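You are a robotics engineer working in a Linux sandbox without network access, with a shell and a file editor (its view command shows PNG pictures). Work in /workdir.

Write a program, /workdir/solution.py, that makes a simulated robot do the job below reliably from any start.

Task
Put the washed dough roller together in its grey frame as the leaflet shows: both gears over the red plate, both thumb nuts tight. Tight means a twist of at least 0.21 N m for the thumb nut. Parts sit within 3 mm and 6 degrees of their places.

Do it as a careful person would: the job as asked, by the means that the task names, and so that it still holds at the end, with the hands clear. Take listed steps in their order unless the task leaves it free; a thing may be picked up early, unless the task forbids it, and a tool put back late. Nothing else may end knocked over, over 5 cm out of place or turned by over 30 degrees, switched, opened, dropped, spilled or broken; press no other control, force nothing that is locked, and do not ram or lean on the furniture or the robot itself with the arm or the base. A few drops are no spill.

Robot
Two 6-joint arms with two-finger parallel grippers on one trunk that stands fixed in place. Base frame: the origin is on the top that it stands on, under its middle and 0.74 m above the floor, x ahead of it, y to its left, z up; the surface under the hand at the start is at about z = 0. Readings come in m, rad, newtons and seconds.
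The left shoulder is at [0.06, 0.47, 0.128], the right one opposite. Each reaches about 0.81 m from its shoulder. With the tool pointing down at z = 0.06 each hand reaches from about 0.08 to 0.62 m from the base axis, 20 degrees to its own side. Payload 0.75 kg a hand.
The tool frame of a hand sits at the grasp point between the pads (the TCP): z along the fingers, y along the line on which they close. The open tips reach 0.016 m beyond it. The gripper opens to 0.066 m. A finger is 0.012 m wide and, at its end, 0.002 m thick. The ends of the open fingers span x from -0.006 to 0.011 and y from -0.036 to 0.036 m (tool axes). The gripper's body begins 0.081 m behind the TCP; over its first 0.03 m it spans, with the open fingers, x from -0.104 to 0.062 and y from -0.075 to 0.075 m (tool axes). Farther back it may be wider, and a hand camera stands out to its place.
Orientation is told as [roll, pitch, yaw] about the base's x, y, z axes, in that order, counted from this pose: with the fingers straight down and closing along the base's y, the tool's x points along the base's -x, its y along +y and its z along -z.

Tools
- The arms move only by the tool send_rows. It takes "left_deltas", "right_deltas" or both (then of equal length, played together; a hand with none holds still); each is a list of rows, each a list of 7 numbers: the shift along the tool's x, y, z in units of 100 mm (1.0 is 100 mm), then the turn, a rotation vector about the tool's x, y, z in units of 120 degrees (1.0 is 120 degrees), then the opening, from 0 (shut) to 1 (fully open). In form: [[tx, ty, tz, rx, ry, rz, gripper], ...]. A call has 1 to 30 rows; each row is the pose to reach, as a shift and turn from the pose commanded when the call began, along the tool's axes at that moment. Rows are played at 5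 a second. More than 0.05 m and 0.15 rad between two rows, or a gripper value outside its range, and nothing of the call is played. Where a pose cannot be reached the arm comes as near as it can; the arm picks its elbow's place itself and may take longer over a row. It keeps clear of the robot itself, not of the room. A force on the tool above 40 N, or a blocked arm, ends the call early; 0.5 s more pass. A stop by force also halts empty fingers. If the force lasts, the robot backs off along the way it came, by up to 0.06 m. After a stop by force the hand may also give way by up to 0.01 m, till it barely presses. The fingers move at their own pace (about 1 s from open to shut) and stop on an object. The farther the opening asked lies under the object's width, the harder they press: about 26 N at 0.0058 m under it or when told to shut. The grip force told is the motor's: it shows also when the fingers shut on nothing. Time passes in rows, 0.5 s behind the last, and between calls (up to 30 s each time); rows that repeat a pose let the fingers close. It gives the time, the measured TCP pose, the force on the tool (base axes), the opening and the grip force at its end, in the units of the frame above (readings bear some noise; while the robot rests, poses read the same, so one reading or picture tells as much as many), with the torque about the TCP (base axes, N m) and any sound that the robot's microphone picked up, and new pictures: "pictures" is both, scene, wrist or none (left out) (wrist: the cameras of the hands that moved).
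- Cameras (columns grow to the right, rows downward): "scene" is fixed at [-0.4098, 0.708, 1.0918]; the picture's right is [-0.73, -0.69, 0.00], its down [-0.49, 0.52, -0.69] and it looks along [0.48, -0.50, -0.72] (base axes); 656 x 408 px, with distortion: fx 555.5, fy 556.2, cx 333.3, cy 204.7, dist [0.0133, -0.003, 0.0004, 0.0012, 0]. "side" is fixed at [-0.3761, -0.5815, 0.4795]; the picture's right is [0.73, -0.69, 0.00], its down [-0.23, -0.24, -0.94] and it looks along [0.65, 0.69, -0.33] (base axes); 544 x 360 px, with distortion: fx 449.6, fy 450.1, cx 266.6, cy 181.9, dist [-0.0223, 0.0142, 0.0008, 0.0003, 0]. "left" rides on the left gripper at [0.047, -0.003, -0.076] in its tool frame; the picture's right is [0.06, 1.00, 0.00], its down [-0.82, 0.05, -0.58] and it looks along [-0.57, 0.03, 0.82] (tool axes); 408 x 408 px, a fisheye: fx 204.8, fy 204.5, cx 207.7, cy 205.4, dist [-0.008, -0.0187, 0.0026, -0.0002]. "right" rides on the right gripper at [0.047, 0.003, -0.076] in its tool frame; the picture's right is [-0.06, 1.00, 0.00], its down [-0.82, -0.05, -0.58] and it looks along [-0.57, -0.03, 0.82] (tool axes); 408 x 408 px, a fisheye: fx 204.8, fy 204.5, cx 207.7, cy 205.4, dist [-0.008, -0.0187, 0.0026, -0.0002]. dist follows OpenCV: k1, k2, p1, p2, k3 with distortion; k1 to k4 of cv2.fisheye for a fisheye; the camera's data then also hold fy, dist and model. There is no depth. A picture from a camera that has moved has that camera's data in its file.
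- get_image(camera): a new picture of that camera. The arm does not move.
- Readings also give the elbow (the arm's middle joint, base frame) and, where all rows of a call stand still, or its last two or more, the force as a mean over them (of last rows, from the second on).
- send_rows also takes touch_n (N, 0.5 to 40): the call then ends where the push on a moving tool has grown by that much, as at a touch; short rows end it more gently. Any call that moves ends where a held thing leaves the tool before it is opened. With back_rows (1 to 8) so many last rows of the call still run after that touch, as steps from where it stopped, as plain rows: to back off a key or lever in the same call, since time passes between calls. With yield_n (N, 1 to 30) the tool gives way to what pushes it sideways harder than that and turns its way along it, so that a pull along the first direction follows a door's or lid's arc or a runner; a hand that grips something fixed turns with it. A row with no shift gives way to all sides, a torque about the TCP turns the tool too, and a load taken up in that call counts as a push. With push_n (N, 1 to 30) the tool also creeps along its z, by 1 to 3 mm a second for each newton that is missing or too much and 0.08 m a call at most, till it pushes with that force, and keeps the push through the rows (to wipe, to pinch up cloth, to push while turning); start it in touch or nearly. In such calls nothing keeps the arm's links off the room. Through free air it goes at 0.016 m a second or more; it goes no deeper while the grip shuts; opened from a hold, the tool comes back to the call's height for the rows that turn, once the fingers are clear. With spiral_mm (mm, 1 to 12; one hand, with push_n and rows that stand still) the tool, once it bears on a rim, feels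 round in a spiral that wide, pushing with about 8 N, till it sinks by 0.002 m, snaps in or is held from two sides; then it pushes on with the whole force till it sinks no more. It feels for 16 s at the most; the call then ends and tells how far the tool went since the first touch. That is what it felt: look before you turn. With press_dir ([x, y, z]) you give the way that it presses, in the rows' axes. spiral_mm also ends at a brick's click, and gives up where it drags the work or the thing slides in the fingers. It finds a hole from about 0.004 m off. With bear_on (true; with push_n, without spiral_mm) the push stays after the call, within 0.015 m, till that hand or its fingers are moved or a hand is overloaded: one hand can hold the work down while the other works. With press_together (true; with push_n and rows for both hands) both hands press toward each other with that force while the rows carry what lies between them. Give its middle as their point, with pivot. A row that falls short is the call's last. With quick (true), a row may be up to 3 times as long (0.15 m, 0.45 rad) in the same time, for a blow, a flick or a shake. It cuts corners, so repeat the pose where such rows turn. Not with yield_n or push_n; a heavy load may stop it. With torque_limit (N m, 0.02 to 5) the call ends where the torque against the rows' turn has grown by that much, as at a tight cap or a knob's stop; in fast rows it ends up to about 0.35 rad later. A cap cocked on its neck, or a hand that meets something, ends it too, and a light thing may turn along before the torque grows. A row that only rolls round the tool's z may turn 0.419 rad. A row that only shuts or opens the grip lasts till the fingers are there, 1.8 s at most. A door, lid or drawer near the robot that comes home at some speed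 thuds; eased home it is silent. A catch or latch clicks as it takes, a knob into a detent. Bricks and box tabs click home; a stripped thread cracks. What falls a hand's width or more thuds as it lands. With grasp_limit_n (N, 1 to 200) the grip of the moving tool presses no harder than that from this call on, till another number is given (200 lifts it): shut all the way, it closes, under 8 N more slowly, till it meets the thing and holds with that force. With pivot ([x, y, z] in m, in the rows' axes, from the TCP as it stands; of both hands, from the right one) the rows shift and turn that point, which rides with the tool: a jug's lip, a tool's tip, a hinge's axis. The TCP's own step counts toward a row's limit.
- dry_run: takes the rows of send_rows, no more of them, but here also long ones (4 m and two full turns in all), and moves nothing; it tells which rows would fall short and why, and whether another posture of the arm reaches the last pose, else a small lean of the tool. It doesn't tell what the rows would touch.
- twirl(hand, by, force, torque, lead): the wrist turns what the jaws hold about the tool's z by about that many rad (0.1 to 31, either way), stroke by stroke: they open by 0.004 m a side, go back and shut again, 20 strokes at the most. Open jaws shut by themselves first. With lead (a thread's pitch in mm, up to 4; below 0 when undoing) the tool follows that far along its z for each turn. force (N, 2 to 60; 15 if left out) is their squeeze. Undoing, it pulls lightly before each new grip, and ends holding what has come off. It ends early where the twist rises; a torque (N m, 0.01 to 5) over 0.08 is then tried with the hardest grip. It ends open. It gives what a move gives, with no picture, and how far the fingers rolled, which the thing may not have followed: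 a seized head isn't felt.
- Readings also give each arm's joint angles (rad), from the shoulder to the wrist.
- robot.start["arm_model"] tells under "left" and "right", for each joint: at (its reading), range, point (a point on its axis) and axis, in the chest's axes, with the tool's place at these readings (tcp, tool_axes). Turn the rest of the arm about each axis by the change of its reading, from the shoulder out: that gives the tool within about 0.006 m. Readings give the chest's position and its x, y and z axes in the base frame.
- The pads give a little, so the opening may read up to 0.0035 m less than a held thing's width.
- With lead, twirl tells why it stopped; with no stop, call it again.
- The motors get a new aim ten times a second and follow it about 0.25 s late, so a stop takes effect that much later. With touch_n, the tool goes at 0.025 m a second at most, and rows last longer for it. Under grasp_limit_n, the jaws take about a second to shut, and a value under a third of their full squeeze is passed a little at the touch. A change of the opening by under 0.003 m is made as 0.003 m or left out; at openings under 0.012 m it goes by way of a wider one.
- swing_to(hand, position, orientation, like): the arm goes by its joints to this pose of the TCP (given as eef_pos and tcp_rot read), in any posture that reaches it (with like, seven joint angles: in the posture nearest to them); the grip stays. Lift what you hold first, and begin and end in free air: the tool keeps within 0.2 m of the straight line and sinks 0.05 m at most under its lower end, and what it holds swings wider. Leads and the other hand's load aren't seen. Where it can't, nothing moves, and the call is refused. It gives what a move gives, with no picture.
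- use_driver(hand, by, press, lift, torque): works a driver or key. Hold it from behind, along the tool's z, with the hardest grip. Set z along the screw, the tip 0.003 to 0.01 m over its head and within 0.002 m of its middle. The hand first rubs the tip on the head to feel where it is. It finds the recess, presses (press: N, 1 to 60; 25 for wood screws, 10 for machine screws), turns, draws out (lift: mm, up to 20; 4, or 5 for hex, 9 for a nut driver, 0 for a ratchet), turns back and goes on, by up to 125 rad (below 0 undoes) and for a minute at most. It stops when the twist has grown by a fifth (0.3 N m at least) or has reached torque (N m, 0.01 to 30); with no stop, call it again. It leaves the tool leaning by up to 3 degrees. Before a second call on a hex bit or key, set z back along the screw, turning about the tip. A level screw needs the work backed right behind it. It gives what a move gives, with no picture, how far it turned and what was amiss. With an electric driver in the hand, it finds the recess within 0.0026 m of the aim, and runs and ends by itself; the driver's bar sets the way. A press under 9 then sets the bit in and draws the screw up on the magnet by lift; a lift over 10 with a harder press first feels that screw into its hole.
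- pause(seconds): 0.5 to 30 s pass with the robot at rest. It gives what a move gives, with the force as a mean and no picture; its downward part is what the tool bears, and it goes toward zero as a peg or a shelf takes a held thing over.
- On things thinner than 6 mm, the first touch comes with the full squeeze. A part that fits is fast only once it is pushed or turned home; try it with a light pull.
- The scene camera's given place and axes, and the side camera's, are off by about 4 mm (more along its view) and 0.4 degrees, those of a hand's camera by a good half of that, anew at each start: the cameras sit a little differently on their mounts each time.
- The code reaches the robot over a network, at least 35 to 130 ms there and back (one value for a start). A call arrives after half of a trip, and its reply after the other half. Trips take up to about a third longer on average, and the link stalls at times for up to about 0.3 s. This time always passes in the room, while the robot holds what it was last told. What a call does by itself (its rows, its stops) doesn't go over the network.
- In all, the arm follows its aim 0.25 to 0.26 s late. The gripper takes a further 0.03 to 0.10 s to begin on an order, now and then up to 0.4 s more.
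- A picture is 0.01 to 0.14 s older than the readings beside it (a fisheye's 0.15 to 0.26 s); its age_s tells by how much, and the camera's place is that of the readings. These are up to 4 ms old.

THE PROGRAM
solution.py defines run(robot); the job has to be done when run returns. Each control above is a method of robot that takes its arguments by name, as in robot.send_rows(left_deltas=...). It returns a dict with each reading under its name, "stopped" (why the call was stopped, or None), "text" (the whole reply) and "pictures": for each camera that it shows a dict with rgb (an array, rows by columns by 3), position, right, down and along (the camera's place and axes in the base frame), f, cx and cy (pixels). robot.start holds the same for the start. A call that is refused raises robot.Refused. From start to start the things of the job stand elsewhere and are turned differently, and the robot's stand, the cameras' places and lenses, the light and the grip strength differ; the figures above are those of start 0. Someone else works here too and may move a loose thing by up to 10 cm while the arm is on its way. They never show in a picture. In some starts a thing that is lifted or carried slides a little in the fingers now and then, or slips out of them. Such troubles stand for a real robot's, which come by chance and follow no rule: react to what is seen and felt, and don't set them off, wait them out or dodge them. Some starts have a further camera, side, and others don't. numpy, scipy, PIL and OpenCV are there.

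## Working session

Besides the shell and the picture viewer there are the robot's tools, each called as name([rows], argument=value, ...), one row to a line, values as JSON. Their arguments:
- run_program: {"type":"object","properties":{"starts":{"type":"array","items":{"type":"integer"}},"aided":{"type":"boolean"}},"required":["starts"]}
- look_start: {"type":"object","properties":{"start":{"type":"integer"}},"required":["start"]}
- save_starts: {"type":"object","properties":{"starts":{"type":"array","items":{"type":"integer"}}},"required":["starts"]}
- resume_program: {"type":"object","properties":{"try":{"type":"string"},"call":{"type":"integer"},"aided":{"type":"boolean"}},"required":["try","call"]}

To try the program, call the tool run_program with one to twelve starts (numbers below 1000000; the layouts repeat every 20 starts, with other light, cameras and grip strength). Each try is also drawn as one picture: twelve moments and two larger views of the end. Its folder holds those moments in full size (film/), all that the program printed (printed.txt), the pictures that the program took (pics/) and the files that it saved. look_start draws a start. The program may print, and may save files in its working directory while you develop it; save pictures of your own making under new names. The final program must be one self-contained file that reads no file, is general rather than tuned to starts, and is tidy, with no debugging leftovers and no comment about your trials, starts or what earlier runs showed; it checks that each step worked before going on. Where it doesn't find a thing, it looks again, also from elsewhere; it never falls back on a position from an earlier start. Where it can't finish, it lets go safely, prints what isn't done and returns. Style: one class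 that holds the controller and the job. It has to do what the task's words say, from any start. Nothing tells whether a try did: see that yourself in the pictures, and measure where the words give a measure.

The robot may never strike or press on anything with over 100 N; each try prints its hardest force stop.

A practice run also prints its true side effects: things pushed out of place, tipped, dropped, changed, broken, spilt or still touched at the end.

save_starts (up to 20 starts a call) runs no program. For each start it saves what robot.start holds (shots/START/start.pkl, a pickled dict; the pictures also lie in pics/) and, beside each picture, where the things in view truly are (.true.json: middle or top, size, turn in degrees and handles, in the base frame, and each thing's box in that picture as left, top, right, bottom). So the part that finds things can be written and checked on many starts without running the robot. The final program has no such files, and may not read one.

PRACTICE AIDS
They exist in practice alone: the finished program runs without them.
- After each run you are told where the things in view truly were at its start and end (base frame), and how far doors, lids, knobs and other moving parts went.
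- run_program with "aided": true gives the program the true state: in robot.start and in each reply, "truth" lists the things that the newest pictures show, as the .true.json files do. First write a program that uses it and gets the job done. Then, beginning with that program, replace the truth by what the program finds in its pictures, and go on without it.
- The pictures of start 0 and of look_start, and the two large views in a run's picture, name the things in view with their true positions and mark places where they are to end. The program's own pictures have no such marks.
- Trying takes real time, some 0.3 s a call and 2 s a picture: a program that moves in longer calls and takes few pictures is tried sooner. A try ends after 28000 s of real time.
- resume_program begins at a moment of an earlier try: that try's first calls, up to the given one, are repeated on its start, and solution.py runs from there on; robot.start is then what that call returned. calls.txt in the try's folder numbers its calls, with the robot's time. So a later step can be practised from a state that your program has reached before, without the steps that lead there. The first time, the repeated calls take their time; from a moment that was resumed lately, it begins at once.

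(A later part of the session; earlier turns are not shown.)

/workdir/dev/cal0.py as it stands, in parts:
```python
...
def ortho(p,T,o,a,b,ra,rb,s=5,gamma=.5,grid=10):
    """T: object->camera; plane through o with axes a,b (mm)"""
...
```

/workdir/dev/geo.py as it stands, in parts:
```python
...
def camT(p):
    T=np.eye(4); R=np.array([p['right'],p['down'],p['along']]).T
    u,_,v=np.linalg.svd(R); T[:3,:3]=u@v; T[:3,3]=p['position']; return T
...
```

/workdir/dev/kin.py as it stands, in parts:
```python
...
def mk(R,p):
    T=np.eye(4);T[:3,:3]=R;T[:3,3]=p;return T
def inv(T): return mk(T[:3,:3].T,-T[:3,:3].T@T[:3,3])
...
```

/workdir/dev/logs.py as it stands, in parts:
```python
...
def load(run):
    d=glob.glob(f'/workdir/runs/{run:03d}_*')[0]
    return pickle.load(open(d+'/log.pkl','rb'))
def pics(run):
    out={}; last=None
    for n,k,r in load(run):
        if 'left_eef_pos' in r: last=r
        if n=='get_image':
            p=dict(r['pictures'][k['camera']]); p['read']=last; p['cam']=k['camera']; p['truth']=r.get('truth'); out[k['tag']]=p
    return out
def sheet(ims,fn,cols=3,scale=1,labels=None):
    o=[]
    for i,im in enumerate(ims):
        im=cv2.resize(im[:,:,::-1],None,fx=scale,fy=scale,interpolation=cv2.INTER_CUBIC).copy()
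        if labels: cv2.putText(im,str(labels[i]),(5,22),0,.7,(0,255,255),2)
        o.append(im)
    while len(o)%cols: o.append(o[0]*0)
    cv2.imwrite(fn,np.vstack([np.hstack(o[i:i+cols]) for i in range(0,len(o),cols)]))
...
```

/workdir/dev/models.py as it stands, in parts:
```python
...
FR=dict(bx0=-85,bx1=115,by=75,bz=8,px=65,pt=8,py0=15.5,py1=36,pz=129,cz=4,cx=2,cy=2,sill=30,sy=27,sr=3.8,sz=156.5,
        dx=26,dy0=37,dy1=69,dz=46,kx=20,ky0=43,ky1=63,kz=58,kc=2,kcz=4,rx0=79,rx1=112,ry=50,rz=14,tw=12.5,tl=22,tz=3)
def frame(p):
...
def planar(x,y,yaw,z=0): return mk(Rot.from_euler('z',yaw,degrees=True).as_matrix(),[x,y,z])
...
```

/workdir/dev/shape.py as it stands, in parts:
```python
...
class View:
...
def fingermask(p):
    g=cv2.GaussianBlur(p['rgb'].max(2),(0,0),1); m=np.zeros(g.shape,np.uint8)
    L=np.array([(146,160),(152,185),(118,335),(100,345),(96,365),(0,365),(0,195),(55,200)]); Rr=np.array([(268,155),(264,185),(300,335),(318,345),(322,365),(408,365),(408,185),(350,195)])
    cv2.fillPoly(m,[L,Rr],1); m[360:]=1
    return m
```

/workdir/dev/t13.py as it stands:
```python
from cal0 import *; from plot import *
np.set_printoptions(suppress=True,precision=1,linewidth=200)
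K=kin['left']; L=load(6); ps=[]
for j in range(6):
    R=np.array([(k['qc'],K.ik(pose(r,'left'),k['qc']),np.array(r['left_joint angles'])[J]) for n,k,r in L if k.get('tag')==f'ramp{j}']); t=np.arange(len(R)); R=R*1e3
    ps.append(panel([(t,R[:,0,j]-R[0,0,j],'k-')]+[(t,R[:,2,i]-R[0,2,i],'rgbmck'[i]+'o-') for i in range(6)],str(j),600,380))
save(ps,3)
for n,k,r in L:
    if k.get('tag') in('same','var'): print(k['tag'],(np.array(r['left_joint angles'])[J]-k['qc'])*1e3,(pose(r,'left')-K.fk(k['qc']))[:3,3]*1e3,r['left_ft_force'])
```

run_program(starts=[0])

```text
start 0: the program ran to its end; ended at 182 s after 166 calls; force stops 0; side effects: none; picture: runs/006_start0/film.png
truly, at the start (base frame, m): lower bearing block middle [0.151, 0.135, 0.009], turned 105.0 degrees; lower bearing block middle [0.443, -0.132, 0.009], turned 74.0 degrees; middle bearing block middle [0.109, -0.023, 0.021], turned -29.0 degrees; middle bearing block middle [0.127, -0.113, 0.021], turned 94.0 degrees; upper bearing block middle [0.138, 0.071, 0.019], turned 54.0 degrees; upper bearing block middle [0.512, -0.27, 0.019], turned 116.0 degrees; handwheel roller middle [0.142, 0.269, 0.036], turned -76.0 degrees; plain roller middle [0.227, 0.299, 0.036], turned -76.0 degrees; dough chute middle [0.396, 0.149, 0.017], turned -129.0 degrees; dough chute middle [0.35, -0.195, 0.017], turned -93.0 degrees; bridge bar middle [0.412, -0.015, 0.006], turned -87.0 degrees; thumb nut middle [0.599, 0.288, 0.008], turned 32.0 degrees; thumb nut middle [0.188, -0.162, 0.008], turned 17.0 degrees; dough roller leaflet middle [0.577, 0.006, 0.133], turned -90.0 degrees; roller rest middle [0.181, 0.294, 0.02], turned -76.0 degrees
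truly, at the end (base frame, m): lower bearing block middle [0.151, 0.135, 0.009], turned 105.0 degrees; lower bearing block middle [0.443, -0.132, 0.009], turned 74.0 degrees; middle bearing block middle [0.109, -0.023, 0.021], turned -29.0 degrees; middle bearing block middle [0.127, -0.113, 0.021], turned 94.0 degrees; upper bearing block middle [0.138, 0.071, 0.019], turned 54.0 degrees; upper bearing block middle [0.512, -0.27, 0.019], turned 116.0 degrees; handwheel roller middle [0.142, 0.269, 0.036], turned -76.0 degrees; plain roller middle [0.227, 0.299, 0.036], turned -76.0 degrees; dough chute middle [0.396, 0.149, 0.017], turned -129.0 degrees; dough chute middle [0.35, -0.195, 0.017], turned -93.0 degrees; bridge bar middle [0.412, -0.015, 0.006], turned -87.0 degrees; thumb nut middle [0.599, 0.288, 0.008], turned 32.0 degrees; thumb nut middle [0.188, -0.162, 0.008], turned 17.0 degrees; dough roller leaflet middle [0.577, 0.006, 0.133], turned -90.0 degrees; roller rest middle [0.181, 0.294, 0.02], turned -76.0 degrees
```

```bash
cd /workdir/dev; python t13.py
```

```text
same [-4.5  0.7  1.8 -3.7  2.7 -5.9] [ 2.3  2.2 -0.4] [-0.3, 2.2, 1.2]
same [-3.5  0.7  1.8 -2.7  4.7 -3.9] [ 1.2  2.1 -0.5] [-1.9, 2.5, 1.4]
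same [-3.5 -4.3  2.8 -3.7  6.7 -3.9] [0.7 2.6 1.3] [3.6, -4.0, 7.3]
same [ 2.5  2.7 -5.2 -3.7  9.7 -0.9] [0.  0.6 0.4] [1.0, -1.4, 4.0]
same [-1.5 -3.3  2.8 -3.7  4.7 -3.9] [0.9 2.  0.2] [0.7, 1.2, 2.9]
same [-4.5 -3.3  4.8 -2.7  2.7 -7.9] [ 1.2  2.3 -0.6] [-1.8, 3.7, 0.9]
same [-4.5 -1.3  4.8 -2.7  4.7 -7.9] [ 1.1  2.6 -1. ] [-0.3, 0.9, 3.2]
same [-6.5 -3.3  9.8 -0.7 -2.3 -9.9] [ 1.9  3.1 -1.7] [2.7, -4.7, 7.0]
same [-3.5 -3.3  6.8 -0.7  2.7 -7.9] [ 0.7  2.6 -0.3] [2.8, -2.4, 6.3]
same [-3.5 -1.3 -0.2 -0.7  4.7 -5.9] [1.3 1.7 0.6] [2.3, -4.7, 7.3]
var [-5.1 -1.5  5.3 -4.   0.6 -5.6] [ 1.8  1.9 -0.8] [0.3, 0.4, 2.6]
var [-1.7 -4.7  6.4 -4.9  3.1 -2.4] [ 0.5  2.  -0.2] [1.4, -0.9, 4.7]
var [-4.   0.5  2.6 -5.3  4.5 -5.9] [ 1.9  2.4 -0.8] [-1.2, 4.6, -0.1]
var [-2.3 -1.6 12.9 -3.6 -3.7 -5.9] [ 0.8  2.4 -2.6] [-1.9, 4.4, 1.0]
var [-0.4 -7.8  6.  -4.7  4.7 -6.5] [0.4 2.8 1.5] [2.8, -3.5, 7.2]
var [-4.1 -3.6  2.3 -4.9  5.4 -8. ] [1.7 2.8 1.5] [2.9, -3.9, 7.3]
var [-2.  -2.5  4.6 -3.2  3.  -8.2] [1.2 2.2 0.4] [0.0, 0.6, 3.0]
var [-1.3 -7.5 13.3 -4.  -1.4 -2.6] [ 0.6  2.9 -0. ] [3.1, -3.5, 7.4]
var [-1.4  1.8  3.6 -2.5  3.5 -2.2] [ 0.3  1.5 -1.5] [-1.9, 4.8, -0.3]
var [-2.2 -2.4  7.7 -1.9  0.7 -4.8] [ 0.8  2.2 -1.1] [-0.1, 1.0, 2.9]
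```

View /workdir/v/a.png

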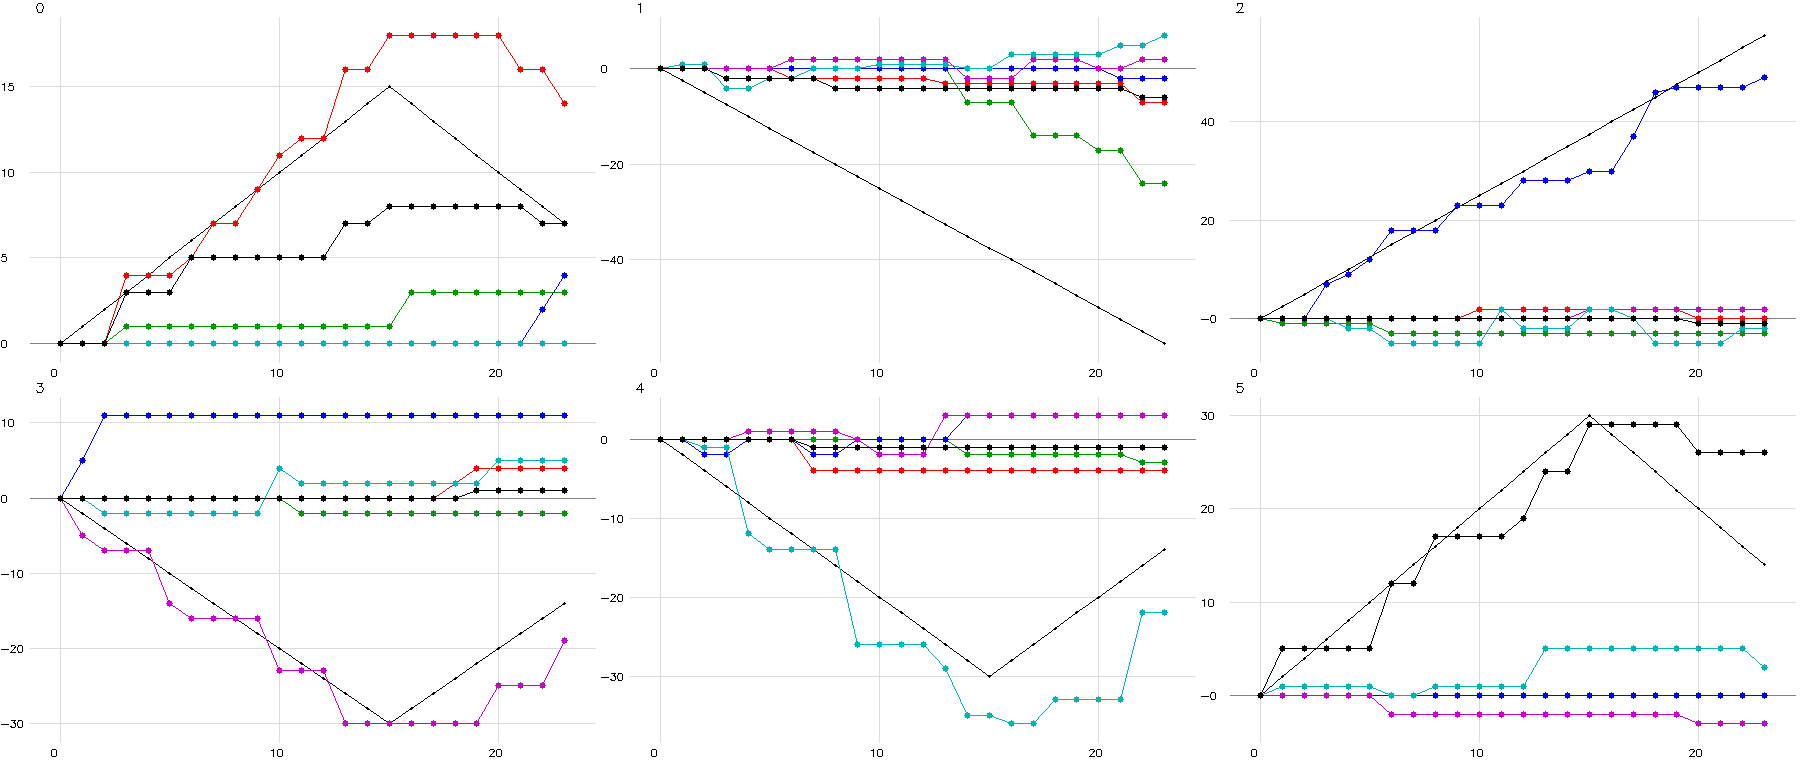

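```bash
cd /workdir/dev; python -c "
import pickle
for s in (0,10):
  st=pickle.load(open(f'../shots/{s}/start.pkl','rb'))
  for h in('left','right'): print(h,st['arm_model'][h])
print([k for k in st if k not in('arm_model','pictures','text')])
"; cat ../runs/004_start0/calls.txt | sed -n '1,3p;100,104p' | cut -c1-200
```

```text
left {'at': [0.89221, 0.27122, 0.0, 1.02782, 0.00052, 1.8586, 0.89029], 'range': [[-3.05433, 3.05433], [-1.81514, 1.22173], [0.0, 0.0], [0.03491, 3.10669], [-3.05433, 3.05433], [-1.8326, 2.19911], [-3.05433, 3.05433]], 'point': [[0.06, 0.47, -0.048], [0.06, 0.47, 0.0], [0.06, 0.47, 0.0], [0.1465, 0.3628, 0.2731], [0.2674, 0.2128, 0.3268], [0.3279, 0.1378, 0.3536], [0.3268, 0.1391, 0.2489]], 'axis': [[0.0, 0.0, -1.0], [0.7785, 0.6277, 0.0], [0.0, 0.0, 0.0], [0.7785, 0.6277, 0.0], [-0.6046, 0.75, -0.2683], [0.7786, 0.6276, -0.0004], [0.0105, -0.0123, 0.9999]], 'slides': [False, False, False, False, False, False, False], 'tcp': [0.3258, 0.1402, 0.1539], 'tool_axes': [[-1.0, 0.0013, 0.0097], [0.0014, 0.9999, 0.0123], [-0.0097, 0.0123, -0.9999]]}
right {'at': [0.88383, 0.20612, 0.0, 1.11719, -0.00105, 1.82823, 0.88174], 'range': [[-3.05433, 3.05433], [-1.81514, 1.22173], [0.0, 0.0], [0.03491, 3.10669], [-3.05433, 3.05433], [-1.8326, 2.19911], [-3.05433, 3.05433]], 'point': [[0.06, -0.47, -0.048], [0.06, -0.47, 0.0], [0.06, -0.47, 0.0], [0.1359, -0.3775, 0.2815], [0.2589, -0.2275, 0.3305], [0.3204, -0.1526, 0.355], [0.3198, -0.1534, 0.2502]], 'axis': [[0.0, 0.0, 1.0], [-0.7732, 0.6342, 0.0], [0.0, 0.0, 0.0], [-0.7732, 0.6342, 0.0], [0.6149, 0.7496, 0.2449], [-0.773, 0.6344, -0.0011], [-0.0055, -0.0084, -1.0]], 'slides': [False, False, False, False, False, False, False], 'tcp': [0.3194, -0.1542, 0.1552], 'tool_axes': [[-1.0, -0.001, 0.0047], [-0.001,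 1.0, -0.0084], [-0.0047, -0.0084, -1.0]]}
left {'at': [-0.00279, -0.05603, 0.0, 1.46328, 0.00209, 1.74533, -0.00593], 'range': [[-3.05433, 3.05433], [-1.81514, 1.22173], [0.0, 0.0], [0.03491, 3.10669], [-3.05433, 3.05433], [-1.8326, 2.19911], [-3.05433, 3.05433]], 'point': [[0.06, 0.47, -0.048], [0.06, 0.47, 0.0], [0.06, 0.47, 0.0], [0.1027, 0.4701, 0.3029], [0.3, 0.4707, 0.3354], [0.3987, 0.4709, 0.3517], [0.3975, 0.4707, 0.247]], 'axis': [[0.0, 0.0, -1.0], [-0.0027, 1.0, 0.0], [0.0, 0.0, 0.0], [-0.0027, 1.0, 0.0], [-0.9867, -0.0027, -0.1627], [-0.0024, 1.0, -0.0021], [0.0111, 0.0021, 0.9999]], 'slides': [False, False, False, False, False, False, False], 'tcp': [0.3965, 0.4705, 0.152], 'tool_axes': [[-0.9999, 0.0028, 0.0103], [0.0028, 1.0, -0.0021], [-0.0103, -0.0021, -0.9999]]}
right {'at': [0.38415, -0.16441, 0.0, 1.56696, 0.0007, 1.7483, 0.38293], 'range': [[-3.05433, 3.05433], [-1.81514, 1.22173], [0.0, 0.0], [0.03491, 3.10669], [-3.05433, 3.05433], [-1.8326, 2.19911], [-3.05433, 3.05433]], 'point': [[0.06, -0.47, -0.048], [0.06, -0.47, 0.0], [0.06, -0.47, 0.0], [0.0689, -0.4664, 0.3057], [0.2517, -0.3925, 0.3392], [0.3431, -0.3555, 0.356], [0.3422, -0.3558, 0.2513]], 'axis': [[0.0, 0.0, 1.0], [-0.3748, 0.9271, 0.0], [0.0, 0.0, 0.0], [-0.3748, 0.9271, 0.0], [0.914, 0.3695, 0.1675], [-0.3749, 0.9271, 0.0007], [-0.0088, -0.0028, -1.0]], 'slides': [False, False, False, False, False, False, False], 'tcp': [0.3414, -0.3561, 0.1563], 'tool_axes': [[-1.0, -0.0005, 0.008], [-0.0005, 1.0, -0.0028], [-0.008, -0.0028, -1.0]]}
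['stopped', 'clock', 'left_eef_pos', 'left_tcp_rot', 'left_ft_force', 'left_torque', 'left_gripper_width', 'left_finger_force', 'left_joint angles', 'left_elbow', 'right_eef_pos', 'right_tcp_rot', 'right_ft_force', 'right_torque', 'right_gripper_width', 'right_finger_force', 'right_joint angles', 'right_elbow', 'chest position', 'chest axes']
1 1.5 s swing_to
2 2.7 s swing_to
3 3.5 s send_rows
100 117.2 s get_image
101 118.5 s send_rows
102 120.0 s send_rows
103 121.5 s send_rows
104 121.6 s get_image
```

```bash
mkdir -p /workdir/src; cd /workdir/src; cat > a_geometry.py <<'E'
"""Puts the dough roller together as its leaflet shows.

Things are found by their colour and measured by laying their edge models over the pictures.
The fixed frame serves as the gauge that calibrates both arms. Every part is measured in the
hand before it is set in, and again in its place after it has been let go.
Poses are 4 x 4 matrices in the base frame; model sizes are written in millimetres.
"""
import itertools
from types import SimpleNamespace as Bunch

import cv2
import numpy as np
from scipy.spatial import ConvexHull
from scipy.spatial.transform import Rotation

cv2.setNumThreads(1)

MM, DEG = 1e-3, np.pi / 180
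X, Y, Z = np.eye(3)
TOOL_DOWN = np.diag([-1.0, 1.0, -1.0, 1.0])


# ---------------------------------------------------------------- poses

def rigid(position=(0, 0, 0), rotvec=(0, 0, 0)):
    pose = np.eye(4)
    pose[:3, :3] = cv2.Rodrigues(np.array(rotvec, float))[0]
    pose[:3, 3] = position
    return pose


def turn(axis, angle):
    return rigid(rotvec=np.multiply(axis, angle))


def from_axes(axes, position):
    u, _, v = np.linalg.svd(np.transpose(axes))
    pose = rigid(position)
    pose[:3, :3] = u @ v
    return pose


def inverse(pose):
    back = np.eye(4)
    back[:3, :3] = pose[:3, :3].T
    back[:3, 3] = -pose[:3, 3] @ pose[:3, :3]
    return back


def apply(pose, points):
    return points @ pose[:3, :3].T + pose[:3, 3]


def twist(pose):
    """Shift and rotation vector of a pose."""
    return np.r_[pose[:3, 3], Rotation.from_matrix(pose[:3, :3]).as_rotvec()]


def about(centre, motion):
    """The motion, given in the axes of the pose `centre`, as a motion in the base frame."""
    return centre @ motion @ inverse(centre)


def raised(pose, height):
    return rigid(Z * height) @ pose


def norm(vectors):
    return np.sqrt(np.sum(np.square(vectors), -1))


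def unit(vectors):
    return vectors / (norm(vectors)[..., None] + 1e-12)


def angle_of(pose):
    return np.arccos(np.clip((np.trace(pose[:3, :3]) - 1) / 2, -1, 1))


# ---------------------------------------------------------------- arm kinematics
# Joints: waist, shoulder, elbow, forearm roll, wrist pitch, wrist roll.

def chain(arm, q):
    """Tool pose, and a point on each joint's axis with that axis."""
    waist = turn(Z, q[0])
    fore = waist @ turn(Y, q[1] + q[2])
    wrist = fore @ turn(Z, q[3])
    tool = wrist @ turn(Y, q[4]) @ turn(Z, q[5])
    lean = q[1] + arm.crank
    elbow = arm.shoulder + arm.lengths[0] * (np.sin(lean) * waist[:3, 0] + np.cos(lean) * Z)
    centre = elbow + arm.lengths[1] * fore[:3, 2]
    tool[:3, 3] = centre + arm.lengths[2] * tool[:3, 2]
    points = np.array([arm.shoulder, arm.shoulder, elbow, centre, centre, centre])
    axes = np.array([Z, waist[:3, 1], waist[:3, 1], fore[:3, 2], wrist[:3, 1], tool[:3, 2]])
    return tool, points, axes


def forward(arm, q):
    return chain(arm, q)[0]


def jacobian(arm, q, point):
    _, points, axes = chain(arm, q)
    return np.vstack([np.cross(axes, point - points).T, axes.T])


def wrist_offset(arm, tool):
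    return tool[:3, 3] - arm.lengths[2] * tool[:3, 2] - arm.shoulder


def solve_joints(arm, tool, roll_near=0.0):
    """Elbow-up joints for a tool pose; a pose out of reach gives a straight elbow."""
    upper, fore, _ = arm.lengths
    reach = wrist_offset(arm, tool)
    bend = np.arccos(np.clip((reach @ reach - upper ** 2 - fore ** 2) / (2 * upper * fore), -1, 1))
    waist = np.arctan2(reach[1], reach[0])
    lean = (np.arctan2(norm(reach[:2]), reach[2])
            - np.arctan2(fore * np.sin(bend), upper + fore * np.cos(bend)))
    rest = (turn(Z, waist) @ turn(Y, lean + bend))[:3, :3].T @ tool[:3, :3]
    roll = np.arctan2(rest[2, 1], -rest[2, 0])
    roll += 2 * np.pi * np.round((roll_near - roll) / (2 * np.pi))
    return np.array([waist, lean - arm.crank, bend + arm.crank, np.arctan2(rest[1, 2], rest[0, 2]),
                     np.arccos(np.clip(rest[2, 2], -1, 1)), roll])


def gravity_load(arm, q):
    """Relative moment of the arm's own weight about each joint."""
    tool, points, axes = chain(arm, q)
    load = np.zeros(6)
    hand = tool[:3, 3] - 0.1 * tool[:3, 2]
    for place, mass, joints in ((points[2], 0.5, 2), (points[4], 0.5, 4), (hand, 1.0, 6)):
        lever = place - points[:joints]
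        load[:joints] += mass * (axes[:joints, 1] * lever[:, 0] - axes[:joints, 0] * lever[:, 1])
    return load


# ---------------------------------------------------------------- edge models

def box(x0, x1, y0, y1, z0, z1):
    return np.array(list(itertools.product((x0, x1), (y0, y1), (z0, z1))), float)


def ring(radius, z, x=0.0, y=0.0):
    angles = np.linspace(0, 2 * np.pi, 25)
    return np.c_[x + radius * np.cos(angles), y + radius * np.sin(angles), np.full(25, z)]


def cylinder(radius, z0, z1, x=0.0, y=0.0):
    return np.vstack([ring(radius, z0, x, y)[1:], ring(radius, z1, x, y)[1:]])


def disc(radius, x0, x1):
    """A cylinder along x."""
    return cylinder(radius, x0, x1)[:, [2, 0, 1]]


def solid(pieces):
    """A union of convex pieces, each given by its corners."""
    hulls = [ConvexHull(np.asarray(piece) * MM) for piece in pieces]
    planes = [h.equations[np.unique(np.round(h.equations * 1e5).astype(int), True, axis=0)[1]]
              for h in hulls]
    corners = np.vstack([h.points for h in hulls])
    low, high = corners.min(0), corners.max(0)
    return Bunch(hulls=hulls, planes=np.vstack(planes), corners=corners, centre=(low + high) / 2,
                 radius=norm(high - low) / 2, first=np.cumsum([0] + [len(p) for p in planes[:-1]]))


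def inside(shape, points):
    heights = points @ shape.planes[:, :3].T + shape.planes[:, 3]
    return (np.maximum.reduceat(heights, shape.first, axis=1) < 0).any(1)


def hides(shape, eye, points, grow=-0.06 * MM):
    """Which of the sight lines from the eye to the points pass through the shape."""
    gap = (grow - shape.planes[:, :3] @ eye - shape.planes[:, 3]).astype(np.float32)
    rate = ((points - eye) @ shape.planes[:, :3].T).astype(np.float32)
    rate[np.abs(rate) < 1e-9] = 1e-9
    crossing = gap / rate
    enter = np.maximum.reduceat(np.where(rate < 0, crossing, 0), shape.first, axis=1)
    leave = np.minimum.reduceat(np.where(rate > 0, crossing, 1), shape.first, axis=1)
    return (np.maximum(enter, 0) < np.minimum(leave, 1)).any(1)


def edge_model(pieces, lines=(), step=1.0):
    """A solid with sample points along its creases, its outline edges and any drawn lines."""
    shape = solid(pieces)
    edges = []
    for hull in shape.hulls:
        normal = hull.equations[:, :3]
        for a, neighbours in enumerate(hull.neighbors):
            for k, b in enumerate(neighbours):
                if a < b and normal[a] @ normal[b] < 0.9995:
                    edges.append((*hull.points[np.delete(hull.simplices[a], k)], normal[a], normal[b]))
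    for line in lines:
        edges += [(a * MM, b * MM, Z, -Z) for a, b in zip(line[:-1], line[1:])]
    samples = []
    for start, end, left, right in edges:
        count = max(1, round(norm(end - start) / (step * MM)))
        samples += [(start + (end - start) * (k + 0.5) / count, unit(end - start), left, right)
                    for k in range(count)]
    points, along, left, right = np.transpose(samples, (1, 0, 2))
    across = np.cross(along, left)
    filled = sum(6 * inside(shape, points + 0.05 * MM * (np.cos(a) * left + np.sin(a) * across))
                 for a in (np.arange(60) + 0.37) * 6 * DEG)
    bend = (left * right).sum(1)
    keep = np.where(bend > 0.93, filled <= 190, (np.abs(filled - 180) > 21) & (filled < 345))
    keep = np.flatnonzero(keep | (bend < -0.999))
    keep = keep[np.unique(np.round(points[keep] * 2e4).astype(int), True, axis=0)[1]]
    keep = np.random.default_rng(0).permutation(keep)
    shape.points, shape.along = points[keep], along[keep]
    shape.left, shape.right, shape.smooth = left[keep], right[keep], bend[keep] > 0.93
    return shape


def surface_points(shape, spacing):
    """Points spread over the faces of a solid."""
    found = []
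    for hull in shape.hulls:
        for corners in hull.points[hull.simplices]:
            n = int(norm(corners - np.roll(corners, 1, 0)).max() / (0.6 * spacing)) + 1
            i, j = np.triu_indices(n + 1)
            found.append(np.c_[i, j - i, n - j] @ corners / n)
    found = np.vstack(found)
    return found[np.unique(np.floor(found / spacing).astype(int), True, axis=0)[1]]


def bounds(pieces):
    """Middle and half size of the box round each piece."""
    low, high = (np.array([f(piece, 0) for piece in pieces]) * MM for f in (np.min, np.max))
    return (low + high) / 2, (high - low) / 2


def box_distance(points, boxes):
    """Distance of each point from the nearest box, below zero inside one."""
    middle, half = boxes
    gap = np.abs(points[:, None] - middle) - half
    return (norm(np.maximum(gap, 0)) + np.minimum(gap.max(2), 0)).min(1)
E
cat > c_vision.py <<'E'


# ---------------------------------------------------------------- pictures

def project(view, points):
    """Pixels of points in the base frame."""
    p = (points - view.pose[:3, 3]) @ view.pose[:3, :3]
    k = view.dist
    if view.fisheye:
        off_axis = np.hypot(p[:, 0], p[:, 1]) + 1e-12
        angle = np.arctan2(off_axis, p[:, 2])
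        a2 = np.minimum(angle, 1.5) ** 2
        flat = p[:, :2] * (angle * (1 + a2 * (k[0] + a2 * (k[1] + a2 * (k[2] + a2 * k[3]))))
                           / off_axis)[:, None]
    else:
        a, b = np.clip(p[:, :2] / np.maximum(p[:, 2:], 1e-3), -1.5, 1.5).T
        r2 = a * a + b * b
        gain = 1 + r2 * (k[0] + r2 * (k[1] + r2 * k[4]))
        flat = np.c_[a * gain + 2 * k[2] * a * b + k[3] * (r2 + 2 * a * a),
                     b * gain + 2 * k[3] * a * b + k[2] * (r2 + 2 * b * b)]
    return flat * view.focal + view.centre


def sight_line(view, pixel):
    """Direction in the base frame in which a pixel looks."""
    undistort = cv2.fisheye.undistortPoints if view.fisheye else cv2.undistortPoints
    flat = ((np.asarray(pixel, float) - view.centre) / view.focal).reshape(1, 1, 2)
    return view.pose[:3, :3] @ unit(np.r_[undistort(flat, np.eye(3), view.dist).ravel(), 1])


def at_height(view, pixel, height):
    line = sight_line(view, pixel)
    return view.pose[:3, 3] + line * (height - view.pose[2, 3]) / min(line[2], -1e-3)


def make_view(picture):
    """A picture with its lens, its place and its colour gradients."""
    rgb = np.asarray(picture['rgb'], np.float32)[..., :3]
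    smooth = cv2.GaussianBlur(rgb, (0, 0), 0.5)
    view = Bunch(
        rgb=smooth, fisheye=picture.get('model') == 'fisheye',
        focal=np.array([picture['f'], picture.get('fy', picture['f'])]),
        centre=np.array([picture['cx'], picture['cy']]),
        dist=np.array(picture.get('dist', [0.0] * 5), float),
        pose=from_axes([picture[axis] for axis in ('right', 'down', 'along')], picture['position']),
        dx=cv2.Scharr(smooth, -1, 1, 0) / 32, dy=cv2.Scharr(smooth, -1, 0, 1) / 32,
        light=cv2.GaussianBlur(rgb.mean(2), (0, 0), 3) + 25, edges={}, colours=None, fingers=[])
    view.usable = np.zeros(rgb.shape[:2], bool)
    view.usable[3:-3, 3:-3] = True
    if view.fisheye:
        rows, columns = np.indices(rgb.shape[:2])
        view.usable &= np.hypot(columns - view.centre[0], rows - view.centre[1]) < 1.035 * view.focal[0]
    return view


def lookup(image, pixels):
    columns = np.clip(np.rint(pixels[..., 0]).astype(int), 0, image.shape[1] - 1)
    rows = np.clip(np.rint(pixels[..., 1]).astype(int), 0, image.shape[0] - 1)
    return image[rows, columns]


def in_sight(view, points, hiders=()):
    """Which points lie in the picture, with neither the fingers nor the (shape, pose) hiders before them."""
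    seen = lookup(view.usable, project(view, points))
    for group, grow in ((view.fingers, 0.8 * MM), (hiders, -0.06 * MM)):
        for shape, pose in group:
            back = inverse(pose)
            eye, local = apply(back, view.pose[:3, 3]), apply(back, points)
            near = seen & (norm(np.cross(unit(local - eye), shape.centre - eye)) < shape.radius + MM)
            if near.any():
                seen[near] = ~hides(shape, eye, local[near], grow)
    return seen


def visible_edges(view, shape, pose, hiders=(), most=500):
    """Indices of the edge samples that show in the picture, and the share that nothing else hides."""
    eye = apply(inverse(pose), view.pose[:3, 3])
    sight = unit(eye - shape.points)
    left, right = (sight * shape.left).sum(1) > 0, (sight * shape.right).sum(1) > 0
    facing = np.where(shape.smooth, left != right, left | right)
    index = np.flatnonzero(facing & (np.abs((sight * shape.along).sum(1)) < 0.98))[:3 * most]
    index = index[~hides(shape, eye, shape.points[index])]
    seen = in_sight(view, apply(pose, shape.points[index]), hiders)
    return index[seen][:most], seen.sum() / max(1, len(seen))


def edge_pixels(view, points, along):
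    """Pixels of edge points and the normals of the edges there."""
    pixels, ahead = np.split(project(view, np.vstack([points, points + 1e-4 * along])), 2)
    tangent = unit(ahead - pixels)
    return pixels, np.c_[-tangent[:, 1], tangent[:, 0]]


def find_edges(view, pixels, normals, spread):
    """Offset of the likeliest picture edge along each normal, and the trust in it (0 to 1)."""
    reach = np.ceil(2.5 * spread + 1)
    offsets = np.arange(-reach, reach + 0.1, 0.5, dtype=np.float32)
    (u, v), (nu, nv) = (a.astype(np.float32).T[..., None] for a in (pixels, normals))
    dx, dy = (sum(cv2.remap(image, u + nu * offsets - side * nv, v + nv * offsets + side * nu,
                            cv2.INTER_CUBIC) for side in (-0.9, 0.9)) for image in (view.dx, view.dy))
    across = norm(dx * nu[..., None] + dy * nv[..., None])
    lengthwise = norm(dx * nv[..., None] - dy * nu[..., None])
    strength = np.maximum(across - 0.7 * lengthwise, 0) / (0.042 * lookup(view.light, pixels)[:, None])
    before, here, after = strength[:, :-2], strength[:, 1:-1], strength[:, 2:]
    peak = (here > before) & (here >= after)
    place = np.where(peak, offsets[1:-1] + 0.25 * (before - after)
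                     / np.minimum(before - 2 * here + after, -1e-9), 0)
    weight = (peak * here ** 2 / (here ** 2 + 1) * (1 + 0.25 * np.log1p(here))
              * np.exp(-0.5 * (place / spread) ** 2))
    best = np.arange(len(pixels)), weight.argmax(1)
    return place[best], weight[best] / (weight.sum(1) + 0.25)


def fit_points(view, edges_at, centre, slack, spreads):
    """The motion that lays edges on the picture's edges.

    edges_at(motion) gives the points and directions of the unmoved edges to use. The motion is a
    shift and turn in the axes of the pose `centre`, held back by the six standard deviations `slack`.
    """
    step, result = np.zeros(6), Bunch(motion=np.eye(4), quality=0.0, information=np.zeros((6, 6)))
    stiffness, axes = np.diag(1 / np.square(slack)), centre[:3, :3]
    for count, spread in enumerate(spreads):
        if count % 3 == 0:
            points, along = edges_at(result.motion)
            if len(points) < 15:
                result.quality = 0.0
                break
        moved = apply(result.motion, points)
        pixels, normals = edge_pixels(view, moved, along @ result.motion[:3, :3].T)
        offset, trust = find_edges(view, pixels, normals, spread)
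        nudged = project(view, (moved + 1e-5 * axes.T[:, None]).reshape(-1, 3)).reshape(3, -1, 2)
        slope = ((nudged - pixels) * normals).sum(2).T / 1e-5
        slope = np.c_[slope, np.cross((moved - centre[:3, 3]) @ axes - step[:3], slope)]
        weighted = slope.T * trust * min(0.5, 150 / len(points)) / spread ** 2
        result.information = weighted @ slope
        step += np.linalg.solve(result.information + stiffness, weighted @ offset - stiffness @ step)
        result.motion, result.quality = about(centre, rigid(step[:3], step[3:])), trust.mean()
    return result


def fit(view, shape, pose, slack, hiders=(), centre=None, spreads=(2.5, 2, 1.5, 1.2, 1, 0.8, 0.8)):
    """The pose near the given one in which the shape best matches the picture."""
    shown = []

    def edges_at(motion):
        index, share = visible_edges(view, shape, motion @ pose, hiders)
        shown.append(share)
        return apply(pose, shape.points[index]), shape.along[index] @ pose[:3, :3].T

    if centre is None:
        centre = rigid(apply(pose, shape.centre))
    result = fit_points(view, edges_at, centre, slack, spreads)
    result.pose, result.shown, result.centre = result.motion @ pose, shown[-1], centre
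    return result


def edge_map(view, blur):
    """How much of an edge of each of eight directions lies at or near each pixel."""
    if blur not in view.edges:
        xx, xy, yy = ((a * b).mean(2) / view.light ** 2
                      for a, b in ((view.dx, view.dx), (view.dx, view.dy), (view.dy, view.dy)))
        layers = []
        for angle in np.arange(8) * np.pi / 8:
            c, s = float(np.cos(angle)), float(np.sin(angle))
            across = np.abs(c * c * xx + 2 * c * s * xy + s * s * yy)
            strength = np.maximum(np.sqrt(across) - 1.2 * np.sqrt(np.abs(xx + yy - across)), 0)
            strength = cv2.dilate(strength / (strength + 0.04) * view.usable, np.ones((3, 3)))
            layers.append(cv2.GaussianBlur(strength, (0, 0), blur))
        layers = np.stack(layers, 2)
        view.edges[blur] = layers - 0.6 * layers.mean(2, keepdims=True)
    return view.edges[blur]


def rank(view, shape, poses, hiders=(), reach=0, blur=1.2, alike=False):
    """(score, pose, pixel of the shape's middle) for each pose, best first.

    Each outline may slide by `reach` pixels. With `alike`, all poses show the same edges.
    """
    layers = edge_map(view, blur)
    steps = np.arange(-reach, reach + 1, 1 + reach // 5)
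    slides = np.stack(np.meshgrid(steps, steps), 2).reshape(-1, 1, 2)
    if alike:
        index = visible_edges(view, shape, poses[len(poses) // 2], hiders, 160)[0]
    ranking = []
    for pose in poses:
        if not alike:
            index = visible_edges(view, shape, pose, hiders, 120)[0]
        if len(index) < 15:
            continue
        pixels, normals = edge_pixels(view, apply(pose, shape.points[index]),
                                      shape.along[index] @ pose[:3, :3].T)
        layer = np.rint(np.arctan2(normals[:, 1], normals[:, 0]) * 8 / np.pi).astype(int) % 8
        spots = np.clip(np.rint(pixels + slides).astype(int), 0, np.array(layers.shape[1::-1]) - 1)
        scores = layers[spots[..., 1], spots[..., 0], layer].sum(1) / (len(index) + 10)
        middle = project(view, apply(pose, shape.centre)[None])[0] + slides[scores.argmax(), 0]
        ranking.append((scores.max(), pose, middle))
    return sorted(ranking, key=lambda entry: -entry[0])


def slid(view, shape, pose, pixel):
    """The pose, shifted level so that the shape's middle shows at the pixel."""
    middle = apply(pose, shape.centre)
    return rigid(at_height(view, pixel, middle[2]) - middle) @ pose


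def silhouette(view, things, grow=0):
    """Mask of the pixels that the (shape, pose) things cover."""
    mask = np.zeros(view.usable.shape, np.uint8)
    for shape, pose in things:
        for hull in shape.hulls:
            pixels = project(view, apply(pose, hull.points))
            cv2.fillConvexPoly(mask, cv2.convexHull(np.rint(pixels * 8).astype(np.int32)), 1, shift=3)
    return cv2.dilate(mask, np.ones((2 * grow + 1,) * 2)) > 0


def colour_masks(view):
    """Pixels of each of the parts' colours, judged against the pale table."""
    if view.colours is None:
        sample = view.rgb[::4, ::4][view.usable[::4, ::4]]
        white = np.median(sample[sample.sum(1) >= np.median(sample.sum(1))], 0)
        r, g, b = np.moveaxis((cv2.GaussianBlur(view.rgb, (0, 0), 0.6) + 4) / (white + 4), 2, 0)
        masks = {'red': (r > 1.7 * g) & (r > 1.6 * b) & (r > 0.25),
                 'green': (g > 1.3 * r) & (g > 1.12 * b) & (g > 0.12),
                 'blue': (b > 1.45 * r) & (b > 1.2 * g) & (b > 0.15),
                 'brass': (g - b > 0.3 * r) & (r > 0.97 * g) & (g - b > 1.5 * (r - g)) & (r > 0.2)}
        masks['black'] = (r + g + b < 1.62) & ~np.any(list(masks.values()), 0)
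        free = view.usable & ~silhouette(view, view.fingers, 2)
        view.colours = {name: mask & free for name, mask in masks.items()}
    return view.colours


def blobs(mask):
    """(area, middle pixel) of the patches in a mask, largest first."""
    mask = cv2.morphologyEx(mask.astype(np.uint8), cv2.MORPH_CLOSE, np.ones((3, 3)))
    mask = cv2.morphologyEx(mask, cv2.MORPH_OPEN, np.ones((3, 3)))
    _, _, stats, middles = cv2.connectedComponentsWithStats(mask)
    return sorted(((area, middle) for area, middle in zip(stats[1:, 4], middles[1:]) if area >= 20),
                  key=lambda blob: -blob[0])
E
cd /workdir/dev; python - <<'E'
from cal0 import *; from ba import *
FRB=dict(FR,pz=128,sz=156,dx=25.7,dy0=37.2,dy1=68.7,dz=45.6,kz=58.3,kcz=4.7,rz=12.5,rx1=112.5)
P=pics(3); P4=pics(4)
NU2=dict(R=15,H=16,r=4.3,h=5,rh=9)
def nut2(p): return [cyl(p['R'],p['h'],p['H'],n=32),cyl(p['rh'],0,p['h'],n=32)]
P.update(P4); res=pickle.load(open('parts0.pkl','rb')); obs=[[View(P[t],fingermask(P[t])),T@mk(np.eye(3),[0,0,.00245]),()] for n,t,_,T in res if n=='nut']
par=ba(nut2,NU2,['h','r'],obs,sigs=(1.5,1.2,1,.8,.7,.7),step=1,lines=nut_l,pprior=(.01,.02))
# leaflet
LF=dict(w=210,L=320,v0=10,v1=95,v2=188,v3=285,u0=-10,u1=95,u2=-115,ub=203,u3=45,u4=-100)
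st=pickle.load(open('../shots/10/start.pkl','rb')); ims=[]
for s in(10,7):
    st=pickle.load(open(f'../shots/{s}/start.pkl','rb')); l=[a for a in json.load(open(f'../shots/{s}/all.json')) if 'leaflet' in a['name']][0]
    p=st['pictures']['scene' if s==10 else 'side']; T=inv(camT(p))@planar(*l['centre'][:2],-90); a=np.radians(55)
    ims.append(ortho(p,T,(0,-96.5,0),(1,0,0),(0,-np.cos(a),-np.sin(a)),(-230,230),(-350,20),s=2,gamma=1.5,grid=50))
sheet(ims,'../v/a.png',2)
E
```

```text
0.819 h=5.53(0.11) r=4.23(0.06)
```

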